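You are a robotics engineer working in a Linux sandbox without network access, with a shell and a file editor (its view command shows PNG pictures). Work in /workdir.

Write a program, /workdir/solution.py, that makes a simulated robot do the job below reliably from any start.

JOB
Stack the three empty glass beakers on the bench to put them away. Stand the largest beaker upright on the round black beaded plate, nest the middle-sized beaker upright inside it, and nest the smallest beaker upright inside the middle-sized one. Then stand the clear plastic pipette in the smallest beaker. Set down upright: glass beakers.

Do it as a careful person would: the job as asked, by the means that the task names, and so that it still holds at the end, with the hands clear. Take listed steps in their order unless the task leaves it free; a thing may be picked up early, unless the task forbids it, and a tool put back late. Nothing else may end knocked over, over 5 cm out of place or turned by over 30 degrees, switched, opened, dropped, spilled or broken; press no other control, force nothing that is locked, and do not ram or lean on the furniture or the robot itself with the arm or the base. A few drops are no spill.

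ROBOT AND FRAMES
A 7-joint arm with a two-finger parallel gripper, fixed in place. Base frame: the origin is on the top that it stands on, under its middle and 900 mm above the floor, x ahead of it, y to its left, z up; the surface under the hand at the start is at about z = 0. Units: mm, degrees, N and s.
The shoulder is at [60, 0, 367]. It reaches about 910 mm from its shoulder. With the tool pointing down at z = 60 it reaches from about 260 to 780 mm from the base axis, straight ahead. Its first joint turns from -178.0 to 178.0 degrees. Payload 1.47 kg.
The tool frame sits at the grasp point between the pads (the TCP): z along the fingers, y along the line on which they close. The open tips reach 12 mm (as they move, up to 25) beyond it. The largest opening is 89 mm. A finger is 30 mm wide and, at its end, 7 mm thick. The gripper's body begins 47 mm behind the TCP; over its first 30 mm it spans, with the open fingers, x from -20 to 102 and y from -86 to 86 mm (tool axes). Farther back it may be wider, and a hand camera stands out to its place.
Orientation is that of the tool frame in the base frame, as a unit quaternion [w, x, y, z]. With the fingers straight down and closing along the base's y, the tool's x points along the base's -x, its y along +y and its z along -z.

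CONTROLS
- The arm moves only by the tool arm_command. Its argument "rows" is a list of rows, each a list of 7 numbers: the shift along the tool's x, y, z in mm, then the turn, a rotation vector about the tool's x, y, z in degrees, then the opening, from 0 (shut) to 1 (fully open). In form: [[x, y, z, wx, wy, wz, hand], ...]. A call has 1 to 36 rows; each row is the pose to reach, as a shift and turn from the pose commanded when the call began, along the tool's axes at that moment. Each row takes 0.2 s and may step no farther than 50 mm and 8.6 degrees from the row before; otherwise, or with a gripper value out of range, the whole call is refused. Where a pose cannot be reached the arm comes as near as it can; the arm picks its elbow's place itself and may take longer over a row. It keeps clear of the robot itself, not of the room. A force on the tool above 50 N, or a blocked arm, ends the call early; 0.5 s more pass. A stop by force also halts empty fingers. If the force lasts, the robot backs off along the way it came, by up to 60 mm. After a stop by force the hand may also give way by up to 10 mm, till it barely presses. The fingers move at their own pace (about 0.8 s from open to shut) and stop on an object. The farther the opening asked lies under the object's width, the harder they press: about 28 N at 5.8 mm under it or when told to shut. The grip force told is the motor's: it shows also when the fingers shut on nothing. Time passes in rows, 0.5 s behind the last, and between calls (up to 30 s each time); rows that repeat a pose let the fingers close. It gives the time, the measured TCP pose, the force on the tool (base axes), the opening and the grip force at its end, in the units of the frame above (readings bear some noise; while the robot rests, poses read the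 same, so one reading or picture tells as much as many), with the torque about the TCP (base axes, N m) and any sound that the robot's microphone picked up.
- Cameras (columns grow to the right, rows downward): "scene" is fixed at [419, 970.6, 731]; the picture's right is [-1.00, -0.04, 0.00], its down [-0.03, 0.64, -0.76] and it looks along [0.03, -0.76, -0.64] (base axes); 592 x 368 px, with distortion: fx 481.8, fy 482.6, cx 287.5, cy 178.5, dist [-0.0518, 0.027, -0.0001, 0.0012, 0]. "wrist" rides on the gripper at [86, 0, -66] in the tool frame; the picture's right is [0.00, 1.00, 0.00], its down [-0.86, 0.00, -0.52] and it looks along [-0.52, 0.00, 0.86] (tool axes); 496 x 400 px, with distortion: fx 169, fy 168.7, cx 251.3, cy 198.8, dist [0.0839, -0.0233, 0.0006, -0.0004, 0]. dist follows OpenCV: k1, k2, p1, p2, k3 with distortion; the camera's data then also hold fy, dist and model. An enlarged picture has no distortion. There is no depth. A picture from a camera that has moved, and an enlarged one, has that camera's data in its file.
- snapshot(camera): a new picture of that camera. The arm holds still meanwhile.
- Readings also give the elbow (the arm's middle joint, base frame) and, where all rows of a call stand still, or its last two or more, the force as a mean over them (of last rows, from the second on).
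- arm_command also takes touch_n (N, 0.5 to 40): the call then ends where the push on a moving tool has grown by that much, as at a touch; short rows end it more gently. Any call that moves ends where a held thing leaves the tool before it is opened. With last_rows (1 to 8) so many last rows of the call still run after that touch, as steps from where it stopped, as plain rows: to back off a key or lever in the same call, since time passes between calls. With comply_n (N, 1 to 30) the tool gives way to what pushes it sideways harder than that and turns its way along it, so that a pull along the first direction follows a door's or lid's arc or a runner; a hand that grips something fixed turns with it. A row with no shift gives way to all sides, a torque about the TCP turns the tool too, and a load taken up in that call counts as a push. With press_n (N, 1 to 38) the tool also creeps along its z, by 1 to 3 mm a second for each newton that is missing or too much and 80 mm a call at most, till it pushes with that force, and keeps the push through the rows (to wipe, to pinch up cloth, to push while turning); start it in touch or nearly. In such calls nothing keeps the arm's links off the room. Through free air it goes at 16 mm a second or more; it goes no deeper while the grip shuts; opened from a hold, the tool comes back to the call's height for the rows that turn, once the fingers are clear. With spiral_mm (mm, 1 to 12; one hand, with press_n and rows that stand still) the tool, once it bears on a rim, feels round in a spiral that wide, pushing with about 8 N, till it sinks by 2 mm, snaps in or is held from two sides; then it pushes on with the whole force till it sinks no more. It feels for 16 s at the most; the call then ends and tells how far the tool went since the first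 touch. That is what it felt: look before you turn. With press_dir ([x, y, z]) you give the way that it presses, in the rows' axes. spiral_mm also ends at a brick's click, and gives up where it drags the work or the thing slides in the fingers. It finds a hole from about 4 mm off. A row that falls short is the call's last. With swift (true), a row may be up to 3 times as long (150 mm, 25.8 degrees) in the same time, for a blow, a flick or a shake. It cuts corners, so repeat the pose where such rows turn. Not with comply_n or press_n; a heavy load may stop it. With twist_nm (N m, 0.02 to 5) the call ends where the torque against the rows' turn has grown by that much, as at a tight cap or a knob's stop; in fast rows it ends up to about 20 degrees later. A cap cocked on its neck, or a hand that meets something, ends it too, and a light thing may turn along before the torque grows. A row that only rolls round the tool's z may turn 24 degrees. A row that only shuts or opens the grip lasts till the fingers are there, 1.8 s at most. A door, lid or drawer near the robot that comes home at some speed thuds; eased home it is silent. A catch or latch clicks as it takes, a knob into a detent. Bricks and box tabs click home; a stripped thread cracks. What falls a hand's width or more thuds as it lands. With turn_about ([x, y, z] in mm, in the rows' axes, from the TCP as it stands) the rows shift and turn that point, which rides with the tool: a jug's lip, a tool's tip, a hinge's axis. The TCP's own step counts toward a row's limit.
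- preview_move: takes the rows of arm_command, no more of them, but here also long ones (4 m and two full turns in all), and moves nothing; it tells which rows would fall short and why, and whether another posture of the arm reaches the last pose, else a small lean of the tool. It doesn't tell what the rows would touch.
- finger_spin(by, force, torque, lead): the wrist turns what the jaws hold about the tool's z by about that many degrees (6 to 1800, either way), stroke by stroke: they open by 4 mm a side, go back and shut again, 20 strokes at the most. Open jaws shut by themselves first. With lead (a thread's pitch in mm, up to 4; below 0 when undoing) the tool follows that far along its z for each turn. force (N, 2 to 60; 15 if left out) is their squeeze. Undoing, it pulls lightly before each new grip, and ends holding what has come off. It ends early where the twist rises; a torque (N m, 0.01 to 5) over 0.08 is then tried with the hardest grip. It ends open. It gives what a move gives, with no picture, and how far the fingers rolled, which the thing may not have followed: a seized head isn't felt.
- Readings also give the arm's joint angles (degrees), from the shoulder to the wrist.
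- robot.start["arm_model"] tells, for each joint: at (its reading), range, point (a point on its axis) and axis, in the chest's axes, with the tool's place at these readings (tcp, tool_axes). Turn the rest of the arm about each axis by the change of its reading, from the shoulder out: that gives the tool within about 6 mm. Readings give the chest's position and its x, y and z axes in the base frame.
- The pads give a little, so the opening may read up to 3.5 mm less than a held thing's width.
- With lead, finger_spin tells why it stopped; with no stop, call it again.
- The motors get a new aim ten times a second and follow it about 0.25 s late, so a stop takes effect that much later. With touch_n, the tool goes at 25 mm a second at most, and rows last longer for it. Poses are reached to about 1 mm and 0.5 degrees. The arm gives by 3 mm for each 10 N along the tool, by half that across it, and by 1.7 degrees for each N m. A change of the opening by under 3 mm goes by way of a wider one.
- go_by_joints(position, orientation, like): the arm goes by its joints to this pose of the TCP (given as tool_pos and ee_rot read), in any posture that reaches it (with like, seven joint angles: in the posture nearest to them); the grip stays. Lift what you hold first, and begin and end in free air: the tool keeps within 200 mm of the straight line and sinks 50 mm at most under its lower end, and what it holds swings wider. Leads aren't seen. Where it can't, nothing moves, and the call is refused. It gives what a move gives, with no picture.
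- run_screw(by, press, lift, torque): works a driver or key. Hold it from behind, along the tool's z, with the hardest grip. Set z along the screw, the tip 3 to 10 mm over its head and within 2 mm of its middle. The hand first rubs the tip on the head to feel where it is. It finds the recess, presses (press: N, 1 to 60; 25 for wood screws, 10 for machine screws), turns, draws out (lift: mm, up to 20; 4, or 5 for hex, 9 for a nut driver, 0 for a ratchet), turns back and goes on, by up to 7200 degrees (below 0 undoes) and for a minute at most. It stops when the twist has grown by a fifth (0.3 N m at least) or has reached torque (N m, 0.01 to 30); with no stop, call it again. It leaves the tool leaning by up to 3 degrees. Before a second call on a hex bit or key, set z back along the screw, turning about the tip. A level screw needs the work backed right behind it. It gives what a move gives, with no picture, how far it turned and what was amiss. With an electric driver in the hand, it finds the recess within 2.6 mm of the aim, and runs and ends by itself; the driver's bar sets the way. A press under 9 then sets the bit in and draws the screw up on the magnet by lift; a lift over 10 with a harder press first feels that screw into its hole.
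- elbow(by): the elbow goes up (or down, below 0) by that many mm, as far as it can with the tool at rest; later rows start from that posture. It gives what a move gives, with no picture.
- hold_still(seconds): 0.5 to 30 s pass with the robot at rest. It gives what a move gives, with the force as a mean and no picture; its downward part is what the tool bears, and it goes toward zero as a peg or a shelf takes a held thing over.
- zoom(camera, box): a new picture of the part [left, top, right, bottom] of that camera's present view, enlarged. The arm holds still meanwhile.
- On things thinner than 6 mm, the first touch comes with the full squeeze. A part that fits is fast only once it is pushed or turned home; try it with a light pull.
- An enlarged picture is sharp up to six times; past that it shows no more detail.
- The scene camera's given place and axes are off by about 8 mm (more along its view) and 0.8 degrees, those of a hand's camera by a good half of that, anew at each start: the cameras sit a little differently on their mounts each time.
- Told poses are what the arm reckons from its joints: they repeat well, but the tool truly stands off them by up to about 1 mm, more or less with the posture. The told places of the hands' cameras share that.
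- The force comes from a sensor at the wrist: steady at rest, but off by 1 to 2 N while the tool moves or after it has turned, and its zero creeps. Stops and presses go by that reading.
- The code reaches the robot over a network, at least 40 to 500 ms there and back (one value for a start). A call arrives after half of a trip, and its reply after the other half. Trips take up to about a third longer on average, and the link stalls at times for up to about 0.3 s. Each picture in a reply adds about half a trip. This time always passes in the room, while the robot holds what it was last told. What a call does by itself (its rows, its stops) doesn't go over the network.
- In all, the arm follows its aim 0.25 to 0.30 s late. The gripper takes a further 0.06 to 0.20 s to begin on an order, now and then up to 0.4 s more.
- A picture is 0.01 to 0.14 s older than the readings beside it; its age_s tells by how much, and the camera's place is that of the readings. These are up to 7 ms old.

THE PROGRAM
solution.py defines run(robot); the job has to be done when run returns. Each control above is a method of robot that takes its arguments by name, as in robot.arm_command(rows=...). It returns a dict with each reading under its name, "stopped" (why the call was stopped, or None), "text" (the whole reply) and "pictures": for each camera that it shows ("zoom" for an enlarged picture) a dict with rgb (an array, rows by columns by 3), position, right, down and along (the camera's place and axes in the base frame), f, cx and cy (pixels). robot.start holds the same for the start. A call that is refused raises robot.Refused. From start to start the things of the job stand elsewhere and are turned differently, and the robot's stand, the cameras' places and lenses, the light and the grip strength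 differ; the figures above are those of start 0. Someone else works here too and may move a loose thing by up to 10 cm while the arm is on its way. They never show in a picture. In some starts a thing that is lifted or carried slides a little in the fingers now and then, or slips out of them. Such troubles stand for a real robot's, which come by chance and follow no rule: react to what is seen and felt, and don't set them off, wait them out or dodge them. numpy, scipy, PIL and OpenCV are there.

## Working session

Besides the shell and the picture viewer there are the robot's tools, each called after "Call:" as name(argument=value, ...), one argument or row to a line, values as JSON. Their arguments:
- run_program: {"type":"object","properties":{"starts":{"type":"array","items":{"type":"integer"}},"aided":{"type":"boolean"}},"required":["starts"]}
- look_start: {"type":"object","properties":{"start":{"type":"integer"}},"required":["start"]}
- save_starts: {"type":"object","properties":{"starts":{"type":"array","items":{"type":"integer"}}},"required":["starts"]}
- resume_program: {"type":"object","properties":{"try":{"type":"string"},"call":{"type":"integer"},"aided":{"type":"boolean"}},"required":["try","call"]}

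Start 0 reads:
clock: 0.0
tool_pos: [395.3, 240.4, 359.4]
ee_rot: [0.0, 0.0, 1.0, 0.0]
wrist_force: [0.0, 0.0, 0.0]
torque: [0.0, 0.0, 0.0]
width: 88.9
grip_force: 0.0
joint angles: [45.6, -12.2, -9.2, 124.3, -2.1, 67.7, -142.6]
elbow: [58.0, -14.1, 663.8]
chest position: [-0.0, 0.1, 367.0]
chest axes: [[1.0, 0.0, 0.0], [0.0, 1.0, 0.0], [0.0, 0.0, 1.0]]
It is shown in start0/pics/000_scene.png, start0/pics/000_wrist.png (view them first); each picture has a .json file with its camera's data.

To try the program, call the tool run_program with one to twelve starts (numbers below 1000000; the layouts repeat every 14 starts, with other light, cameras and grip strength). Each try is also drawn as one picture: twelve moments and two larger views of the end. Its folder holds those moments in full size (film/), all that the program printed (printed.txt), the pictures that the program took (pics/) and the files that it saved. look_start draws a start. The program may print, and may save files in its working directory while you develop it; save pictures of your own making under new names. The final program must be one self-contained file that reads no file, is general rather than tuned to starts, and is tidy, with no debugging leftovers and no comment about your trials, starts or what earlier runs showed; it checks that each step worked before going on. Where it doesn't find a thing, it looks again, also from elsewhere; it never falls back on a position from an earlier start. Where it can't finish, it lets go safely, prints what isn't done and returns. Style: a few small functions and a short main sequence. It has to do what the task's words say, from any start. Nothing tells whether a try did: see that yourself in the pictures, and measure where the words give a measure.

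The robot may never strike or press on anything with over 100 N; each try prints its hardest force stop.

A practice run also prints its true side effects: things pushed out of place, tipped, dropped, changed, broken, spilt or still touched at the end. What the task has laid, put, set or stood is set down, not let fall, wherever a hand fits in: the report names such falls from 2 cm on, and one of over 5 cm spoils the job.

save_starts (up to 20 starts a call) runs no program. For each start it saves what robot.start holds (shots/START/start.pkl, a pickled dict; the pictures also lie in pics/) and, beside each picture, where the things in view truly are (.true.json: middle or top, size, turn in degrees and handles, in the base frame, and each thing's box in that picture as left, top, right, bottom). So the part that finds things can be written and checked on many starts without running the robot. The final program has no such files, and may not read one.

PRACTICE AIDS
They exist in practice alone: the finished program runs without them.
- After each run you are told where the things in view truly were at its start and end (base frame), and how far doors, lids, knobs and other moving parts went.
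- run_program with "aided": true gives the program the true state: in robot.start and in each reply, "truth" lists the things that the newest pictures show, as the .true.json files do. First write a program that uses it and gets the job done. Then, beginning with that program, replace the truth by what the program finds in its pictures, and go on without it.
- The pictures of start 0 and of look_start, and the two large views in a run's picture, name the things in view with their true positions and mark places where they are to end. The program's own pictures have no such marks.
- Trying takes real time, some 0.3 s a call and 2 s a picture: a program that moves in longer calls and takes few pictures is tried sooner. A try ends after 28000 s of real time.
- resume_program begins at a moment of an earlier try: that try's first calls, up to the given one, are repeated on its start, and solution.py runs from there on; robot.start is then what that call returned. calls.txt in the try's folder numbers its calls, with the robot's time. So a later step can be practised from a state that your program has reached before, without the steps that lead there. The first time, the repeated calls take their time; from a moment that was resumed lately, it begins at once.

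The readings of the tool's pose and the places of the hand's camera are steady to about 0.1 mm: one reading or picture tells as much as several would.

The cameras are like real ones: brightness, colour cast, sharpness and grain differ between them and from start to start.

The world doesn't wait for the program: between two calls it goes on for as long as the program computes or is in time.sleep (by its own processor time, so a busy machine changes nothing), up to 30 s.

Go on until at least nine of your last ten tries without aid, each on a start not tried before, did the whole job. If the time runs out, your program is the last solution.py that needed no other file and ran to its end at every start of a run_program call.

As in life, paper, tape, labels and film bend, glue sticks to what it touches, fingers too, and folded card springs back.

```bash
cd /workdir; ls -laR . | head -50; cat start0/pics/*.json; nproc; python3 -V
```

```text
.:
total 16
drwxr-xr-x  4 agent agent 4096 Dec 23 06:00 .
drwxr-xr-x 22 root  root  4096 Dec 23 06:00 ..
drwxr-xr-x  2 agent agent 4096 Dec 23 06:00 pics
drwxr-xr-x  3 agent agent 4096 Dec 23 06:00 start0

./pics:
total 8
drwxr-xr-x 2 agent agent 4096 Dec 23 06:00 .
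drwxr-xr-x 4 agent agent 4096 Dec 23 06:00 ..

./start0:
total 12
drwxr-xr-x 3 agent agent 4096 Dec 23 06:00 .
drwxr-xr-x 4 agent agent 4096 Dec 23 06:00 ..
drwxr-xr-x 2 agent agent 4096 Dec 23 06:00 pics

./start0/pics:
total 664
drwxr-xr-x 2 agent agent   4096 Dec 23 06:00 .
drwxr-xr-x 3 agent agent   4096 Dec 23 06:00 ..
-rw-r--r-- 1 agent agent    274 Jan  1  1970 000_scene.json
-rw-r--r-- 1 agent agent 341231 Jan  1  1970 000_scene.png
-rw-r--r-- 1 agent agent    271 Jan  1  1970 000_wrist.json
-rw-r--r-- 1 agent agent 315825 Jan  1  1970 000_wrist.png
{"position": [419.0, 970.6, 731.0], "right": [-0.9991, -0.0431, 0.0], "down": [-0.0278, 0.6443, -0.7643], "along": [0.0329, -0.7636, -0.6449], "f": 481.8, "cx": 287.5, "cy": 178.5, "fy": 482.6, "dist": [-0.0518, 0.027, -0.0001, 0.0012, 0], "model": "radial", "age_s": 0.064}{"position": [309.3, 240.5, 425.4], "right": [-0.0005, 1.0, 0.0005], "down": [0.8563, 0.0001, 0.5166], "along": [0.5166, 0.0006, -0.8563], "f": 169.0, "cx": 251.3, "cy": 198.8, "fy": 168.7, "dist": [0.0839, -0.0233, 0.0006, -0.0004, 0], "model": "radial", "age_s": 0.029}2
Python 3.13.15
```

View /workdir/start0/pics/000_scene.png

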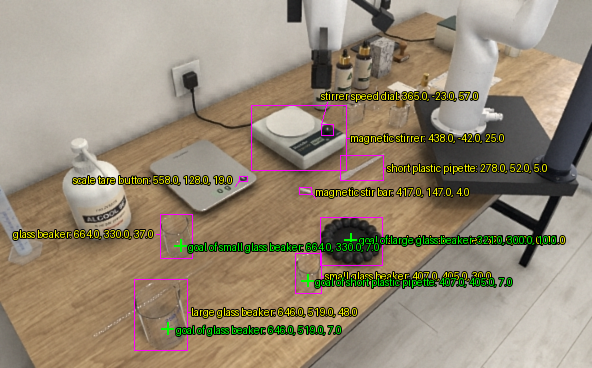

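View /workdir/start0/pics/000_wrist.png

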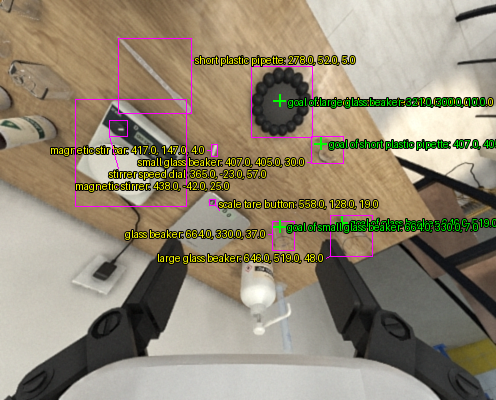

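Call:
save_starts(
  starts=[0,1,2,3,4,5,6,7,8,9,10,11,12,13,14,15,16,17,18,19],
)

```text
shots/0: start.pkl, pics/000_scene.true.json, pics/000_wrist.true.json
shots/1: start.pkl, pics/000_scene.true.json, pics/000_wrist.true.json
shots/2: start.pkl, pics/000_scene.true.json, pics/000_wrist.true.json
shots/3: start.pkl, pics/000_scene.true.json, pics/000_wrist.true.json
shots/4: start.pkl, pics/000_scene.true.json, pics/000_wrist.true.json
shots/5: start.pkl, pics/000_scene.true.json, pics/000_wrist.true.json
shots/6: start.pkl, pics/000_scene.true.json, pics/000_wrist.true.json
shots/7: start.pkl, pics/000_scene.true.json, pics/000_wrist.true.json
shots/8: start.pkl, pics/000_scene.true.json, pics/000_wrist.true.json
shots/9: start.pkl, pics/000_scene.true.json, pics/000_wrist.true.json
shots/10: start.pkl, pics/000_scene.true.json, pics/000_wrist.true.json
shots/11: start.pkl, pics/000_scene.true.json, pics/000_wrist.true.json
shots/12: start.pkl, pics/000_scene.true.json, pics/000_wrist.true.json
shots/13: start.pkl, pics/000_scene.true.json, pics/000_wrist.true.json
shots/14: start.pkl, pics/000_scene.true.json, pics/000_wrist.true.json
shots/15: start.pkl, pics/000_scene.true.json, pics/000_wrist.true.json
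shots/16: start.pkl, pics/000_scene.true.json, pics/000_wrist.true.json
shots/17: start.pkl, pics/000_scene.true.json, pics/000_wrist.true.json
shots/18: start.pkl, pics/000_scene.true.json, pics/000_wrist.true.json
shots/19: start.pkl, pics/000_scene.true.json, pics/000_wrist.true.json
```

```bash
cd /workdir; ls -R shots/0; cat shots/0/pics/000_scene.true.json; echo; python3 -c "
import pickle,pprint
d=pickle.load(open('shots/0/start.pkl','rb'))
for k,v in d.items():
    if k=='pictures':
        for c,p in v.items(): print(c,{a:(b.shape if a=='rgb' else b) for a,b in p.items()})
    else: print(k,':',v)
"; pip list 2>/dev/null; which gcc g++ cc; free -g
```

```text
shots/0:
pics
start.pkl

shots/0/pics:
000_scene.json
000_scene.png
000_scene.true.json
000_wrist.json
000_wrist.png
000_wrist.true.json
{"time_s": 0.0, "things": [{"name": "large glass beaker", "centre": [646.0, 519.0, 48.0], "size": [72.0, 72.0, 95.0], "yaw": -124.0, "tilt": 0, "foot_top_z": [0.0, 95.0], "box": [134, 279, 187, 350]}, {"name": "beaded black coaster", "centre": [321.0, 300.0, 11.0], "size": [125.0, 125.0, 21.0], "yaw": -152.0, "tilt": 0, "foot_top_z": [0.0, 21.0], "box": [320, 217, 382, 265]}, {"name": "glass beaker", "centre": [664.0, 330.0, 37.0], "size": [54.0, 54.0, 73.0], "yaw": 116.0, "tilt": 0, "foot_top_z": [0.0, 73.0], "box": [160, 214, 192, 258]}, {"name": "small glass beaker", "centre": [407.0, 405.0, 30.0], "size": [46.0, 46.0, 60.0], "yaw": 113.0, "tilt": 0, "foot_top_z": [0.0, 60.0], "box": [295, 253, 321, 293]}, {"name": "short plastic pipette", "centre": [278.0, 52.0, 5.0], "size": [13.0, 13.0, 156.0], "yaw": 132.0, "tilt": 88, "foot_top_z": [-6.0, 16.0], "box": [340, 155, 383, 180]}, {"name": "magnetic stir bar", "centre": [417.0, 147.0, 4.0], "size": [30.0, 9.0, 9.0], "yaw":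 -25.0, "tilt": 23, "foot_top_z": [-2.0, 10.0], "box": [299, 187, 311, 194]}, {"name": "scale tare button", "centre": [558.0, 128.0, 19.0], "handles": [[558.0, 128.0, 21.0]], "moves": "slides", "axis": [0.0, 0.0, -1.0], "now": -0.0, "shut_open": [0.0, 2.0], "box": [239, 176, 247, 181]}, {"name": "stirrer speed dial", "centre": [365.0, -23.0, 57.0], "handles": [[365.0, -23.0, 61.0]], "moves": "turns", "axis": [0.0, 0.0, -1.0], "pivot": [365.0, -23.0, 45.0], "now": 0.0, "shut_open": [0.0, 270.0], "box": [321, 124, 333, 135]}, {"name": "magnetic stirrer", "centre": [438.0, -42.0, 25.0], "size": [150.0, 200.0, 50.0], "yaw": -135.0, "tilt": 0, "foot_top_z": [0.0, 50.0], "box": [251, 105, 346, 170]}]}
stopped : None
text : clock: 0.0
tool_pos: [395.3, 240.4, 359.4]
ee_rot: [0.0, 0.0, 1.0, 0.0]
wrist_force: [0.0, 0.0, 0.0]
torque: [0.0, 0.0, 0.0]
width: 88.9
grip_force: 0.0
joint angles: [45.6, -12.2, -9.2, 124.3, -2.1, 67.7, -142.6]
elbow: [58.0, -14.1, 663.8]
chest position: [-0.0, 0.1, 367.0]
chest axes: [[1.0, 0.0, 0.0], [0.0, 1.0, 0.0], [0.0, 0.0, 1.0]]
clock : 0.0
tool_pos : [395.3, 240.4, 359.4]
ee_rot : [0.0, 0.0, 1.0, 0.0]
wrist_force : [0.0, 0.0, 0.0]
torque : [0.0, 0.0, 0.0]
width : 88.9
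grip_force : 0.0
joint angles : [45.6, -12.2, -9.2, 124.3, -2.1, 67.7, -142.6]
elbow : [58.0, -14.1, 663.8]
chest position : [-0.0, 0.1, 367.0]
chest axes : [[1.0, 0.0, 0.0], [0.0, 1.0, 0.0], [0.0, 0.0, 1.0]]
scene {'position': array([419. , 970.6, 731. ]), 'right': array([-0.9991, -0.0431,  0.    ]), 'down': array([-0.0278,  0.6443, -0.7643]), 'along': array([ 0.0329, -0.7636, -0.6449]), 'f': 481.8, 'cx': 287.5, 'cy': 178.5, 'fy': 482.6, 'dist': array([-0.0518,  0.027 , -0.0001,  0.0012,  0.    ]), 'model': 'radial', 'age_s': 0.064, 'rgb': (368, 592, 3)}
wrist {'position': array([309.3, 240.5, 425.4]), 'right': array([-5.e-04,  1.e+00,  5.e-04]), 'down': array([8.563e-01, 1.000e-04, 5.166e-01]), 'along': array([ 5.166e-01,  6.000e-04, -8.563e-01]), 'f': 169.0, 'cx': 251.3, 'cy': 198.8, 'fy': 168.7, 'dist': array([ 0.0839, -0.0233,  0.0006, -0.0004,  0.    ]), 'model': 'radial', 'age_s': 0.029, 'rgb': (400, 496, 3)}
arm_model : {'at': [45.57, -12.18, -9.15, 124.32, -2.09, 67.71, -142.58], 'range': [[-175.0, 175.0], [-116.0, 118.0], [-175.0, 175.0], [-3.0, 181.0], [-175.0, 175.0], [-95.0, 178.0], [-175.0, 175.0]], 'point': [[60.0, 0.0, 0.0], [60.0, 0.0, 0.0], [16.7, -44.1, 286.4], [58.2, -13.8, 297.4], [334.9, 194.3, 239.2], [334.9, 194.3, 239.2], [395.3, 240.5, 142.2]], 'axis': [[0.0, 0.0, 1.0], [-0.7141, 0.7, 0.0], [-0.1477, -0.1507, 0.9775], [-0.5962, 0.8022, 0.0336], [0.735, 0.5621, -0.3791], [-0.6075, 0.7943, -0.0001], [0.0003, 0.0001, -1.0]], 'slides': [False, False, False, False, False, False, False], 'tcp': [395.4, 240.5, -7.6], 'tool_axes': [[-1.0, 0.0001, -0.0003], [0.0001, 1.0, 0.0001], [0.0003, 0.0001, -1.0]]}
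               total        used        free      shared  buff/cache   available
Mem:               3           0           3           0           0           3
Swap:              0           0           0which: no gcc in (/usr/local/sbin:/usr/local/bin:/usr/sbin:/usr/bin:/sbin:/bin)
which: no g++ in (/usr/local/sbin:/usr/local/bin:/usr/sbin:/usr/bin:/sbin:/bin)
which: no cc in (/usr/local/sbin:/usr/local/bin:/usr/sbin:/usr/bin:/sbin:/bin)
```

```bash
cd /workdir; python3 -c "
import pickle,json,cv2,numpy as np,scipy
print(cv2.__version__,np.__version__,scipy.__version__)
for s in range(20):
    d=pickle.load(open(f'shots/{s}/start.pkl','rb'))
    T={}
    for c in ('wrist','scene'):
        for t in json.load(open(f'shots/{s}/pics/000_{c}.true.json'))['things']: T[t['name']]=t
    print(s,d['tool_pos'],d['ee_rot'],d['joint angles'],d['pictures']['scene']['position'],d['pictures']['scene']['along'],d['pictures']['scene']['rgb'].shape,d['pictures']['wrist']['f'])
    for n,t in T.items():
        if 'size' in t: print('    ',n,t['centre'],t['size'],t['yaw'],t['tilt'])
ims=[cv2.imread(f'shots/{s}/pics/000_scene.png') for s in range(20)]
print([i.shape for i in ims])
"
```

```text
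4.12.0 2.3.5 1.16.1
0 [395.3, 240.4, 359.4] [0.0, 0.0, 1.0, 0.0] [45.6, -12.2, -9.2, 124.3, -2.1, 67.7, -142.6] [419.  970.6 731. ] [ 0.0329 -0.7636 -0.6449] (368, 592, 3) 169.0
     large glass beaker [646.0, 519.0, 48.0] [72.0, 72.0, 95.0] -124.0 0
     beaded black coaster [321.0, 300.0, 11.0] [125.0, 125.0, 21.0] -152.0 0
     glass beaker [664.0, 330.0, 37.0] [54.0, 54.0, 73.0] 116.0 0
     small glass beaker [407.0, 405.0, 30.0] [46.0, 46.0, 60.0] 113.0 0
     short plastic pipette [278.0, 52.0, 5.0] [13.0, 13.0, 156.0] 132.0 88
     magnetic stir bar [417.0, 147.0, 4.0] [30.0, 9.0, 9.0] -25.0 23
     magnetic stirrer [438.0, -42.0, 25.0] [150.0, 200.0, 50.0] -135.0 0
1 [415.5, 335.8, 364.9] [0.0, 0.0, 1.0, 0.0] [36.1, 2.4, 7.4, 107.9, -0.3, 69.7, -136.4] [-144.4  476.6  701. ] [ 0.7649 -0.2058 -0.6104] (368, 592, 3) 169.0
     large glass beaker [600.0, 528.0, 48.0] [72.0, 72.0, 95.0] -66.0 0
     beaded black coaster [400.0, 361.0, 11.0] [125.0, 125.0, 21.0] 87.0 0
     glass beaker [773.0, 352.0, 37.0] [54.0, 54.0, 73.0] 90.0 0
     small glass beaker [498.0, 450.0, 30.0] [46.0, 46.0, 60.0] 145.0 0
     short plastic pipette [348.0, 123.0, 5.0] [13.0, 13.0, 156.0] 132.0 88
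     magnetic stir bar [487.0, 218.0, 4.0] [30.0, 9.0, 9.0] -25.0 23
2 [366.6, 137.6, 310.3] [0.0, 0.0, 1.0, 0.0] [61.6, -30.5, -33.6, 143.4, -18.2, 63.9, -139.9] [973.9 566.3 689.7] [-0.4221 -0.6763 -0.6037] (368, 592, 3) 169.0
     large glass beaker [879.0, 72.0, 48.0] [72.0, 72.0, 95.0] 32.0 0
     beaded black coaster [410.0, 55.0, 11.0] [125.0, 125.0, 21.0] 26.0 0
     glass beaker [826.0, -194.0, 37.0] [54.0, 54.0, 73.0] 80.0 0
     small glass beaker [754.0, -70.0, 30.0] [46.0, 46.0, 60.0] -19.0 0
     short plastic pipette [233.0, -110.0, 5.0] [13.0, 13.0, 156.0] 87.0 88
     magnetic stir bar [398.0, -141.0, 4.0] [30.0, 9.0, 9.0] -70.0 23
3 [445.8, 36.9, 373.8] [0.0, 0.0, 1.0, -0.001] [84.2, -44.6, -59.2, 124.2, -37.4, 84.1, -141.4] [-134.6  806.4  669. ] [ 0.5798 -0.639  -0.5055] (368, 592, 3) 169.0
     large glass beaker [743.0, 359.0, 48.0] [72.0, 72.0, 95.0] 127.0 0
     beaded black coaster [194.0, 171.0, 11.0] [125.0, 125.0, 21.0] -40.0 0
     glass beaker [643.0, 574.0, 37.0] [54.0, 54.0, 73.0] 22.0 0
     small glass beaker [497.0, 408.0, 30.0] [46.0, 46.0, 60.0] 110.0 0
     short plastic pipette [313.0, 87.0, 5.0] [13.0, 13.0, 156.0] 132.0 88
     dropper cap [350.0, -244.0, 85.0] [29.0, 29.0, 131.0] -128.0 0
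     magnetic stirrer [474.0, -7.0, 25.0] [150.0, 200.0, 50.0] -135.0 0
     dropper bottle [350.0, -244.0, 64.0] [48.0, 48.0, 127.0] -128.0 0
     magnetic stir bar [452.0, 183.0, 4.0] [30.0, 9.0, 9.0] -25.0 23
     unlabelled perfume bottle [325.0, -113.0, 36.0] [58.0, 34.0, 71.0] -140.0 0
     perfume bottle cap [205.0, -106.0, 73.0] [28.0, 28.0, 24.0] -130.0 0
     magnetic stirrer plug [769.0, -133.0, 110.0] [36.0, 40.0, 43.0] -135.0 90
4 [326.8, 388.9, 394.1] [0.001, 0.001, 1.0, 0.0] [48.6, -1.5, 6.8, 107.6, 0.2, 73.8, -124.5] [511.3 855.5 588.7] [-0.1626 -0.8423 -0.5139] (368, 592, 3) 169.0
     large glass beaker [510.0, 346.0, 48.0] [72.0, 72.0, 95.0] -38.0 0
     beaded black coaster [330.0, 245.0, 11.0] [125.0, 125.0, 21.0] 39.0 0
     glass beaker [584.0, 272.0, 37.0] [54.0, 54.0, 73.0] -63.0 0
     small glass beaker [496.0, 176.0, 30.0] [46.0, 46.0, 60.0] -174.0 0
     short plastic pipette [277.0, 52.0, 5.0] [13.0, 13.0, 156.0] 132.0 88
5 [192.4, 394.7, 406.6] [0.0, 0.001, 1.0, 0.001] [63.9, -12.4, 6.8, 116.9, 1.5, 75.3, -109.7] [-89.2 730.4 765.6] [ 0.629  -0.455  -0.6304] (368, 592, 3) 169.0
     large glass beaker [588.0, 563.0, 48.0] [72.0, 72.0, 95.0] 103.0 0
     beaded black coaster [407.0, 383.0, 11.0] [125.0, 125.0, 21.0] -54.0 0
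     glass beaker [687.0, 372.0, 37.0] [54.0, 54.0, 73.0] -33.0 0
     small glass beaker [477.0, 542.0, 30.0] [46.0, 46.0, 60.0] -165.0 0
     short plastic pipette [313.0, 87.0, 5.0] [13.0, 13.0, 156.0] 132.0 88
6 [257.4, 438.1, 313.9] [0.0, -0.001, 1.0, 0.0] [60.1, 2.8, 5.8, 115.9, -0.3, 61.3, -114.1] [759.4 992.9 687.6] [-0.4096 -0.6807 -0.6073] (368, 592, 3) 169.0
     large glass beaker [558.0, 651.0, 48.0] [72.0, 72.0, 95.0] 31.0 0
     beaded black coaster [294.0, 341.0, 11.0] [125.0, 125.0, 21.0] -86.0 0
     glass beaker [426.0, 159.0, 37.0] [54.0, 54.0, 73.0] 111.0 0
     small glass beaker [390.0, 477.0, 30.0] [46.0, 46.0, 60.0] -80.0 0
     short plastic pipette [242.0, 17.0, 5.0] [13.0, 13.0, 156.0] 132.0 88
7 [266.6, -415.2, 401.3] [0.0, 0.0, 1.0, 0.0] [-64.1, -3.1, 0.5, 108.1, 0.0, 74.9, 116.5] [739.7 537.  687.9] [-0.2503 -0.801  -0.5438] (368, 592, 3) 169.0
     large glass beaker [808.0, -257.0, 48.0] [72.0, 72.0, 95.0] -34.0 0
     beaded black coaster [426.0, -9.0, 11.0] [125.0, 125.0, 21.0] -56.0 0
     glass beaker [529.0, -188.0, 37.0] [54.0, 54.0, 73.0] 17.0 0
     small glass beaker [883.0, -68.0, 30.0] [46.0, 46.0, 60.0] -159.0 0
     short plastic pipette [283.0, -160.0, 5.0] [13.0, 13.0, 156.0] 87.0 88
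     dropper cap [-10.0, -420.0, 85.0] [29.0, 29.0, 131.0] -166.0 0
     dropper bottle [75.0, -420.0, 64.0] [48.0, 48.0, 127.0] -173.0 0
     magnetic stirrer [330.0, -340.0, 25.0] [150.0, 200.0, 50.0] 180.0 0
     magnetic stirrer plug [450.0, -638.0, 110.0] [36.0, 40.0, 43.0] 180.0 90
     unlabelled perfume bottle [150.0, -310.0, 36.0] [58.0, 34.0, 71.0] 175.0 0
     perfume bottle cap [70.0, -220.0, 73.0] [28.0, 28.0, 24.0] -175.0 0
8 [458.0, 68.4, 404.0] [0.0, 0.001, 1.0, 0.0] [91.8, -41.8, -60.2, 117.1, -35.4, 87.4, -138.8] [813.5 524.4 791.4] [-0.2869 -0.6732 -0.6816] (368, 592, 3) 169.0
     large glass beaker [690.0, 38.0, 48.0] [72.0, 72.0, 95.0] -144.0 0
     beaded black coaster [272.0, -49.0, 11.0] [125.0, 125.0, 21.0] -89.0 0
     glass beaker [827.0, -220.0, 37.0] [54.0, 54.0, 73.0] -146.0 0
     small glass beaker [536.0, 50.0, 30.0] [46.0, 46.0, 60.0] 93.0 0
     short plastic pipette [183.0, -160.0, 5.0] [13.0, 13.0, 156.0] 87.0 88
9 [364.5, -198.2, 324.6] [0.0, 0.0, 1.0, 0.001] [-54.0, -21.5, 19.0, 137.5, 7.8, 63.2, 140.3] [  646.4 -1178.5  1128.5] [-0.3381  0.5567 -0.7588] (368, 592, 3) 169.0
     large glass beaker [513.0, -631.0, 48.0] [72.0, 72.0, 95.0] 178.0 0
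     beaded black coaster [231.0, -242.0, 11.0] [125.0, 125.0, 21.0] -96.0 0
     glass beaker [156.0, -728.0, 37.0] [54.0, 54.0, 73.0] -153.0 0
     small glass beaker [298.0, -504.0, 30.0] [46.0, 46.0, 60.0] 179.0 0
     magnetic stir bar [112.0, -381.0, 4.0] [30.0, 9.0, 9.0] -115.0 23
10 [310.6, -344.0, 359.3] [0.0, 0.0, 1.0, 0.0] [-58.4, -9.6, 4.2, 121.9, 0.8, 67.7, 125.5] [710.7 546.  764.6] [-0.2894 -0.7213 -0.6293] (368, 592, 3) 169.0
     large glass beaker [798.0, -263.0, 48.0] [72.0, 72.0, 95.0] 16.0 0
     beaded black coaster [357.0, 50.0, 11.0] [125.0, 125.0, 21.0] 177.0 0
     glass beaker [504.0, -213.0, 37.0] [54.0, 54.0, 73.0] 173.0 0
     small glass beaker [499.0, 92.0, 30.0] [46.0, 46.0, 60.0] 88.0 0
     short plastic pipette [183.0, -160.0, 5.0] [13.0, 13.0, 156.0] 87.0 88
     magnetic stirrer [230.0, -340.0, 25.0] [150.0, 200.0, 50.0] 180.0 0
     dropper cap [-25.0, -420.0, 85.0] [29.0, 29.0, 131.0] -173.0 0
     magnetic stirrer plug [350.0, -638.0, 110.0] [36.0, 40.0, 43.0] 180.0 90
     magnetic stir bar [348.0, -191.0, 4.0] [30.0, 9.0, 9.0] -70.0 23
     scale [490.0, -390.0, 9.0] [170.0, 220.0, 18.0] 180.0 0
     dropper bottle [60.0, -420.0, 64.0] [48.0, 48.0, 127.0] 180.0 0
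     unlabelled perfume bottle [50.0, -310.0, 36.0] [58.0, 34.0, 71.0] 175.0 0
11 [346.8, -306.2, 404.2] [0.0, 0.0, 1.0, 0.0] [-38.3, -11.7, -7.7, 116.5, -1.6, 75.1, 134.5] [1048.1  369.8  708.8] [-0.5685 -0.5848 -0.5787] (368, 592, 3) 169.0
     large glass beaker [773.0, -14.0, 48.0] [72.0, 72.0, 95.0] 160.0 0
     beaded black coaster [432.0, -75.0, 11.0] [125.0, 125.0, 21.0] 83.0 0
     glass beaker [818.0, -273.0, 37.0] [54.0, 54.0, 73.0] -43.0 0
     small glass beaker [574.0, 60.0, 30.0] [46.0, 46.0, 60.0] -16.0 0
     short plastic pipette [183.0, -160.0, 5.0] [13.0, 13.0, 156.0] 87.0 88
     magnetic stirrer [230.0, -340.0, 25.0] [150.0, 200.0, 50.0] 180.0 0
     magnetic stir bar [348.0, -191.0, 4.0] [30.0, 9.0, 9.0] -70.0 23
     dropper cap [60.0, -420.0, 85.0] [29.0, 29.0, 131.0] 180.0 0
     scale [490.0, -390.0, 9.0] [170.0, 220.0, 18.0] 180.0 0
     magnetic stirrer plug [350.0, -638.0, 110.0] [36.0, 40.0, 43.0] 180.0 90
12 [433.0, -34.7, 325.8] [0.0, 0.0, 1.0, -0.001] [63.9, -38.7, -58.2, 133.5, -33.9, 72.7, -156.2] [750.2 791.2 768.3] [-0.2909 -0.6494 -0.7026] (368, 592, 3) 169.0
     large glass beaker [756.0, 374.0, 48.0] [72.0, 72.0, 95.0] 141.0 0
     beaded black coaster [403.0, 374.0, 11.0] [125.0, 125.0, 21.0] 84.0 0
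     glass beaker [598.0, 447.0, 37.0] [54.0, 54.0, 73.0] 126.0 0
     small glass beaker [549.0, 275.0, 30.0] [46.0, 46.0, 60.0] 70.0 0
     short plastic pipette [348.0, 123.0, 5.0] [13.0, 13.0, 156.0] 132.0 88
     dropper cap [325.0, -269.0, 85.0] [29.0, 29.0, 131.0] -121.0 0
     dropper bottle [385.0, -208.0, 64.0] [48.0, 48.0, 127.0] -128.0 0
     unlabelled perfume bottle [240.0, -71.0, 36.0] [58.0, 34.0, 71.0] -130.0 0
     magnetic stirrer [509.0, 28.0, 25.0] [150.0, 200.0, 50.0] -135.0 0
     perfume bottle cap [240.0, -71.0, 73.0] [28.0, 28.0, 24.0] -130.0 0
13 [355.2, -42.5, 416.0] [0.0, -0.002, 1.0, -0.002] [-72.0, -53.6, 39.9, 131.6, 31.1, 93.7, 136.6] [-44.  746.8 753.2] [ 0.5856 -0.5118 -0.6287] (368, 592, 3) 169.0
     large glass beaker [610.0, 521.0, 48.0] [72.0, 72.0, 95.0] 163.0 0
     beaded black coaster [434.0, 382.0, 11.0] [125.0, 125.0, 21.0] -141.0 0
     glass beaker [759.0, 384.0, 37.0] [54.0, 54.0, 73.0] -94.0 0
     small glass beaker [500.0, 596.0, 30.0] [46.0, 46.0, 60.0] -78.0 0
     short plastic pipette [348.0, 123.0, 5.0] [13.0, 13.0, 156.0] 132.0 88
     dropper cap [325.0, -269.0, 85.0] [29.0, 29.0, 131.0] -121.0 0
     perfume bottle cap [240.0, -71.0, 73.0] [28.0, 28.0, 24.0] -130.0 0
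     dropper bottle [385.0, -208.0, 64.0] [48.0, 48.0, 127.0] -128.0 0
     unlabelled perfume bottle [240.0, -71.0, 36.0] [58.0, 34.0, 71.0] -130.0 0
     short glass funnel [297.0, -155.0, 35.0] [48.0, 45.0, 70.0] -45.0 180
14 [456.3, 75.6, 374.0] [-0.001, -0.001, 1.0, 0.0] [92.9, -43.0, -62.5, 121.3, -37.5, 83.7, -136.9] [ 95.  932.  666.6] [ 0.4008 -0.7473 -0.53  ] (368, 592, 3) 169.0
     large glass beaker [646.0, 519.0, 48.0] [72.0, 72.0, 95.0] -124.0 0
     beaded black coaster [321.0, 300.0, 11.0] [125.0, 125.0, 21.0] -152.0 0
     glass beaker [664.0, 330.0, 37.0] [54.0, 54.0, 73.0] 116.0 0
     small glass beaker [406.0, 405.0, 30.0] [46.0, 46.0, 60.0] 113.0 0
     short plastic pipette [277.0, 52.0, 5.0] [13.0, 13.0, 156.0] 132.0 88
     magnetic stirrer [438.0, -42.0, 25.0] [150.0, 200.0, 50.0] -135.0 0
     magnetic stir bar [416.0, 147.0, 4.0] [30.0, 9.0, 9.0] -25.0 23
     dropper cap [375.0, -219.0, 85.0] [29.0, 29.0, 131.0] -135.0 0
     scale [658.0, 106.0, 9.0] [170.0, 220.0, 18.0] -135.0 0
     dropper bottle [375.0, -219.0, 64.0] [48.0, 48.0, 127.0] -135.0 0
     unlabelled perfume bottle [290.0, -148.0, 36.0] [58.0, 34.0, 71.0] -140.0 0
     magnetic stirrer plug [734.0, -168.0, 110.0] [36.0, 40.0, 43.0] -135.0 90
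15 [490.3, 3.0, 387.1] [0.0, 0.0, 1.0, -0.001] [86.5, -37.3, -67.3, 114.9, -34.4, 83.0, -151.0] [165.8 729.1 818.1] [ 0.3987 -0.5492 -0.7345] (368, 592, 3) 169.0
     large glass beaker [600.0, 528.0, 48.0] [72.0, 72.0, 95.0] -66.0 0
     beaded black coaster [400.0, 361.0, 11.0] [125.0, 125.0, 21.0] 87.0 0
     glass beaker [773.0, 352.0, 37.0] [54.0, 54.0, 73.0] 90.0 0
     small glass beaker [498.0, 450.0, 30.0] [46.0, 46.0, 60.0] 145.0 0
     short plastic pipette [348.0, 123.0, 5.0] [13.0, 13.0, 156.0] 132.0 88
     dropper cap [325.0, -269.0, 85.0] [29.0, 29.0, 131.0] -121.0 0
     magnetic stirrer [509.0, 28.0, 25.0] [150.0, 200.0, 50.0] -135.0 0
     dropper bottle [385.0, -208.0, 64.0] [48.0, 48.0, 127.0] -128.0 0
     unlabelled perfume bottle [361.0, -78.0, 36.0] [58.0, 34.0, 71.0] -140.0 0
     perfume bottle cap [240.0, -71.0, 73.0] [28.0, 28.0, 24.0] -130.0 0
     magnetic stirrer plug [805.0, -97.0, 110.0] [36.0, 40.0, 43.0] -135.0 90
16 [383.5, 133.9, 382.9] [-0.001, 0.0, 1.0, 0.0] [66.2, -31.7, -35.2, 131.1, -18.1, 76.4, -140.4] [1100.6 -328.2  839.7] [-0.5168  0.3869 -0.7637] (368, 592, 3) 169.0
     large glass beaker [879.0, 72.0, 48.0] [72.0, 72.0, 95.0] 33.0 0
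     beaded black coaster [410.0, 55.0, 11.0] [125.0, 125.0, 21.0] 26.0 0
     glass beaker [826.0, -194.0, 37.0] [54.0, 54.0, 73.0] 80.0 0
     small glass beaker [754.0, -70.0, 30.0] [46.0, 46.0, 60.0] -19.0 0
     short plastic pipette [233.0, -110.0, 5.0] [13.0, 13.0, 156.0] 87.0 88
17 [290.9, 241.4, 310.4] [0.0, 0.0, 1.0, 0.0] [43.0, -25.6, 3.0, 144.4, 1.5, 61.3, -135.0] [1044.9  600.6  766.3] [-0.6454 -0.2574 -0.7191] (368, 592, 3) 169.0
     large glass beaker [743.0, 359.0, 48.0] [72.0, 72.0, 95.0] 127.0 0
     beaded black coaster [194.0, 171.0, 11.0] [125.0, 125.0, 21.0] -40.0 0
     glass beaker [643.0, 574.0, 37.0] [54.0, 54.0, 73.0] 22.0 0
     small glass beaker [497.0, 408.0, 30.0] [46.0, 46.0, 60.0] 110.0 0
     short plastic pipette [313.0, 87.0, 5.0] [13.0, 13.0, 156.0] 132.0 88
     magnetic stir bar [452.0, 183.0, 4.0] [30.0, 9.0, 9.0] -25.0 23
     magnetic stirrer [474.0, -7.0, 25.0] [150.0, 200.0, 50.0] -135.0 0
     perfume bottle cap [205.0, -106.0, 73.0] [28.0, 28.0, 24.0] -130.0 0
18 [448.6, -113.6, 364.4] [0.0, -0.001, 1.0, 0.0] [-101.6, -47.0, 64.0, 121.9, 41.3, 84.9, 128.4] [929.5 302.4 765.8] [-0.6291 -0.215  -0.747 ] (368, 592, 3) 169.0
     large glass beaker [510.0, 346.0, 48.0] [72.0, 72.0, 95.0] -38.0 0
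     beaded black coaster [330.0, 245.0, 11.0] [125.0, 125.0, 21.0] 39.0 0
     glass beaker [584.0, 272.0, 37.0] [54.0, 54.0, 73.0] -63.0 0
     small glass beaker [496.0, 176.0, 30.0] [46.0, 46.0, 60.0] -174.0 0
     short plastic pipette [277.0, 52.0, 5.0] [13.0, 13.0, 156.0] 132.0 88
     dropper cap [255.0, -339.0, 85.0] [29.0, 29.0, 131.0] -121.0 0
     dropper bottle [315.0, -279.0, 64.0] [48.0, 48.0, 127.0] -128.0 0
     magnetic stirrer [438.0, -42.0, 25.0] [150.0, 200.0, 50.0] -135.0 0
     unlabelled perfume bottle [290.0, -148.0, 36.0] [58.0, 34.0, 71.0] -140.0 0
     magnetic stirrer plug [734.0, -168.0, 110.0] [36.0, 40.0, 43.0] -135.0 90
     perfume bottle cap [170.0, -141.0, 73.0] [28.0, 28.0, 24.0] -130.0 0
19 [358.5, 133.6, 342.7] [0.0, -0.001, 1.0, 0.0] [56.2, -32.8, -27.2, 140.8, -15.3, 69.6, -141.8] [140.8 699.3 896.7] [ 0.3999 -0.4274 -0.8108] (368, 592, 3) 169.0
     large glass beaker [588.0, 563.0, 48.0] [72.0, 72.0, 95.0] 103.0 0
     beaded black coaster [406.0, 383.0, 11.0] [125.0, 125.0, 21.0] -54.0 0
     glass beaker [687.0, 372.0, 37.0] [54.0, 54.0, 73.0] -33.0 0
     small glass beaker [476.0, 542.0, 30.0] [46.0, 46.0, 60.0] -165.0 0
     short plastic pipette [313.0, 87.0, 5.0] [13.0, 13.0, 156.0] 132.0 88
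     magnetic stir bar [452.0, 183.0, 4.0] [30.0, 9.0, 9.0] -25.0 23
     magnetic stirrer [474.0, -7.0, 25.0] [150.0, 200.0, 50.0] -135.0 0
     perfume bottle cap [205.0, -106.0, 73.0] [28.0, 28.0, 24.0] -130.0 0
     dropper cap [350.0, -244.0, 85.0] [29.0, 29.0, 131.0] -128.0 0
     unlabelled perfume bottle [205.0, -106.0, 36.0] [58.0, 34.0, 71.0] -130.0 0
     dropper bottle [410.0, -184.0, 64.0] [48.0, 48.0, 127.0] -135.0 0
[(368, 592, 3), (368, 592, 3), (368, 592, 3), (368, 592, 3), (368, 592, 3), (368, 592, 3), (368, 592, 3), (368, 592, 3), (368, 592, 3), (368, 592, 3), (368, 592, 3), (368, 592, 3), (368, 592, 3), (368, 592, 3), (368, 592, 3), (368, 592, 3), (368, 592, 3), (368, 592, 3), (368, 592, 3), (368, 592, 3)]
```

```bash
cd /workdir; mkdir -p v; cat > montage.py <<'E'
import cv2,numpy as np,sys
def montage(ims,cols,out,labels=None):
    h=max(i.shape[0] for i in ims); w=max(i.shape[1] for i in ims)
    rows=(len(ims)+cols-1)//cols
    M=np.zeros((rows*h,cols*w,3),np.uint8)
    for k,i in enumerate(ims):
        i=i.copy()
        if i.ndim==2: i=cv2.cvtColor(i,cv2.COLOR_GRAY2BGR)
        if labels: cv2.putText(i,str(labels[k]),(4,16),0,0.55,(0,0,255),2)
        M[k//cols*h:k//cols*h+i.shape[0],k%cols*w:k%cols*w+i.shape[1]]=i
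    cv2.imwrite(out,M)
E
python3 -c "
from montage import *
for c in ('scene','wrist'):
  for a,b in ((0,9),(9,18)):
    montage([cv2.imread(f'shots/{s}/pics/000_{c}.png') for s in range(a,b)],3,f'v/{c}{a}.png',list(range(a,b)))
"
```

```text
(no output)
```

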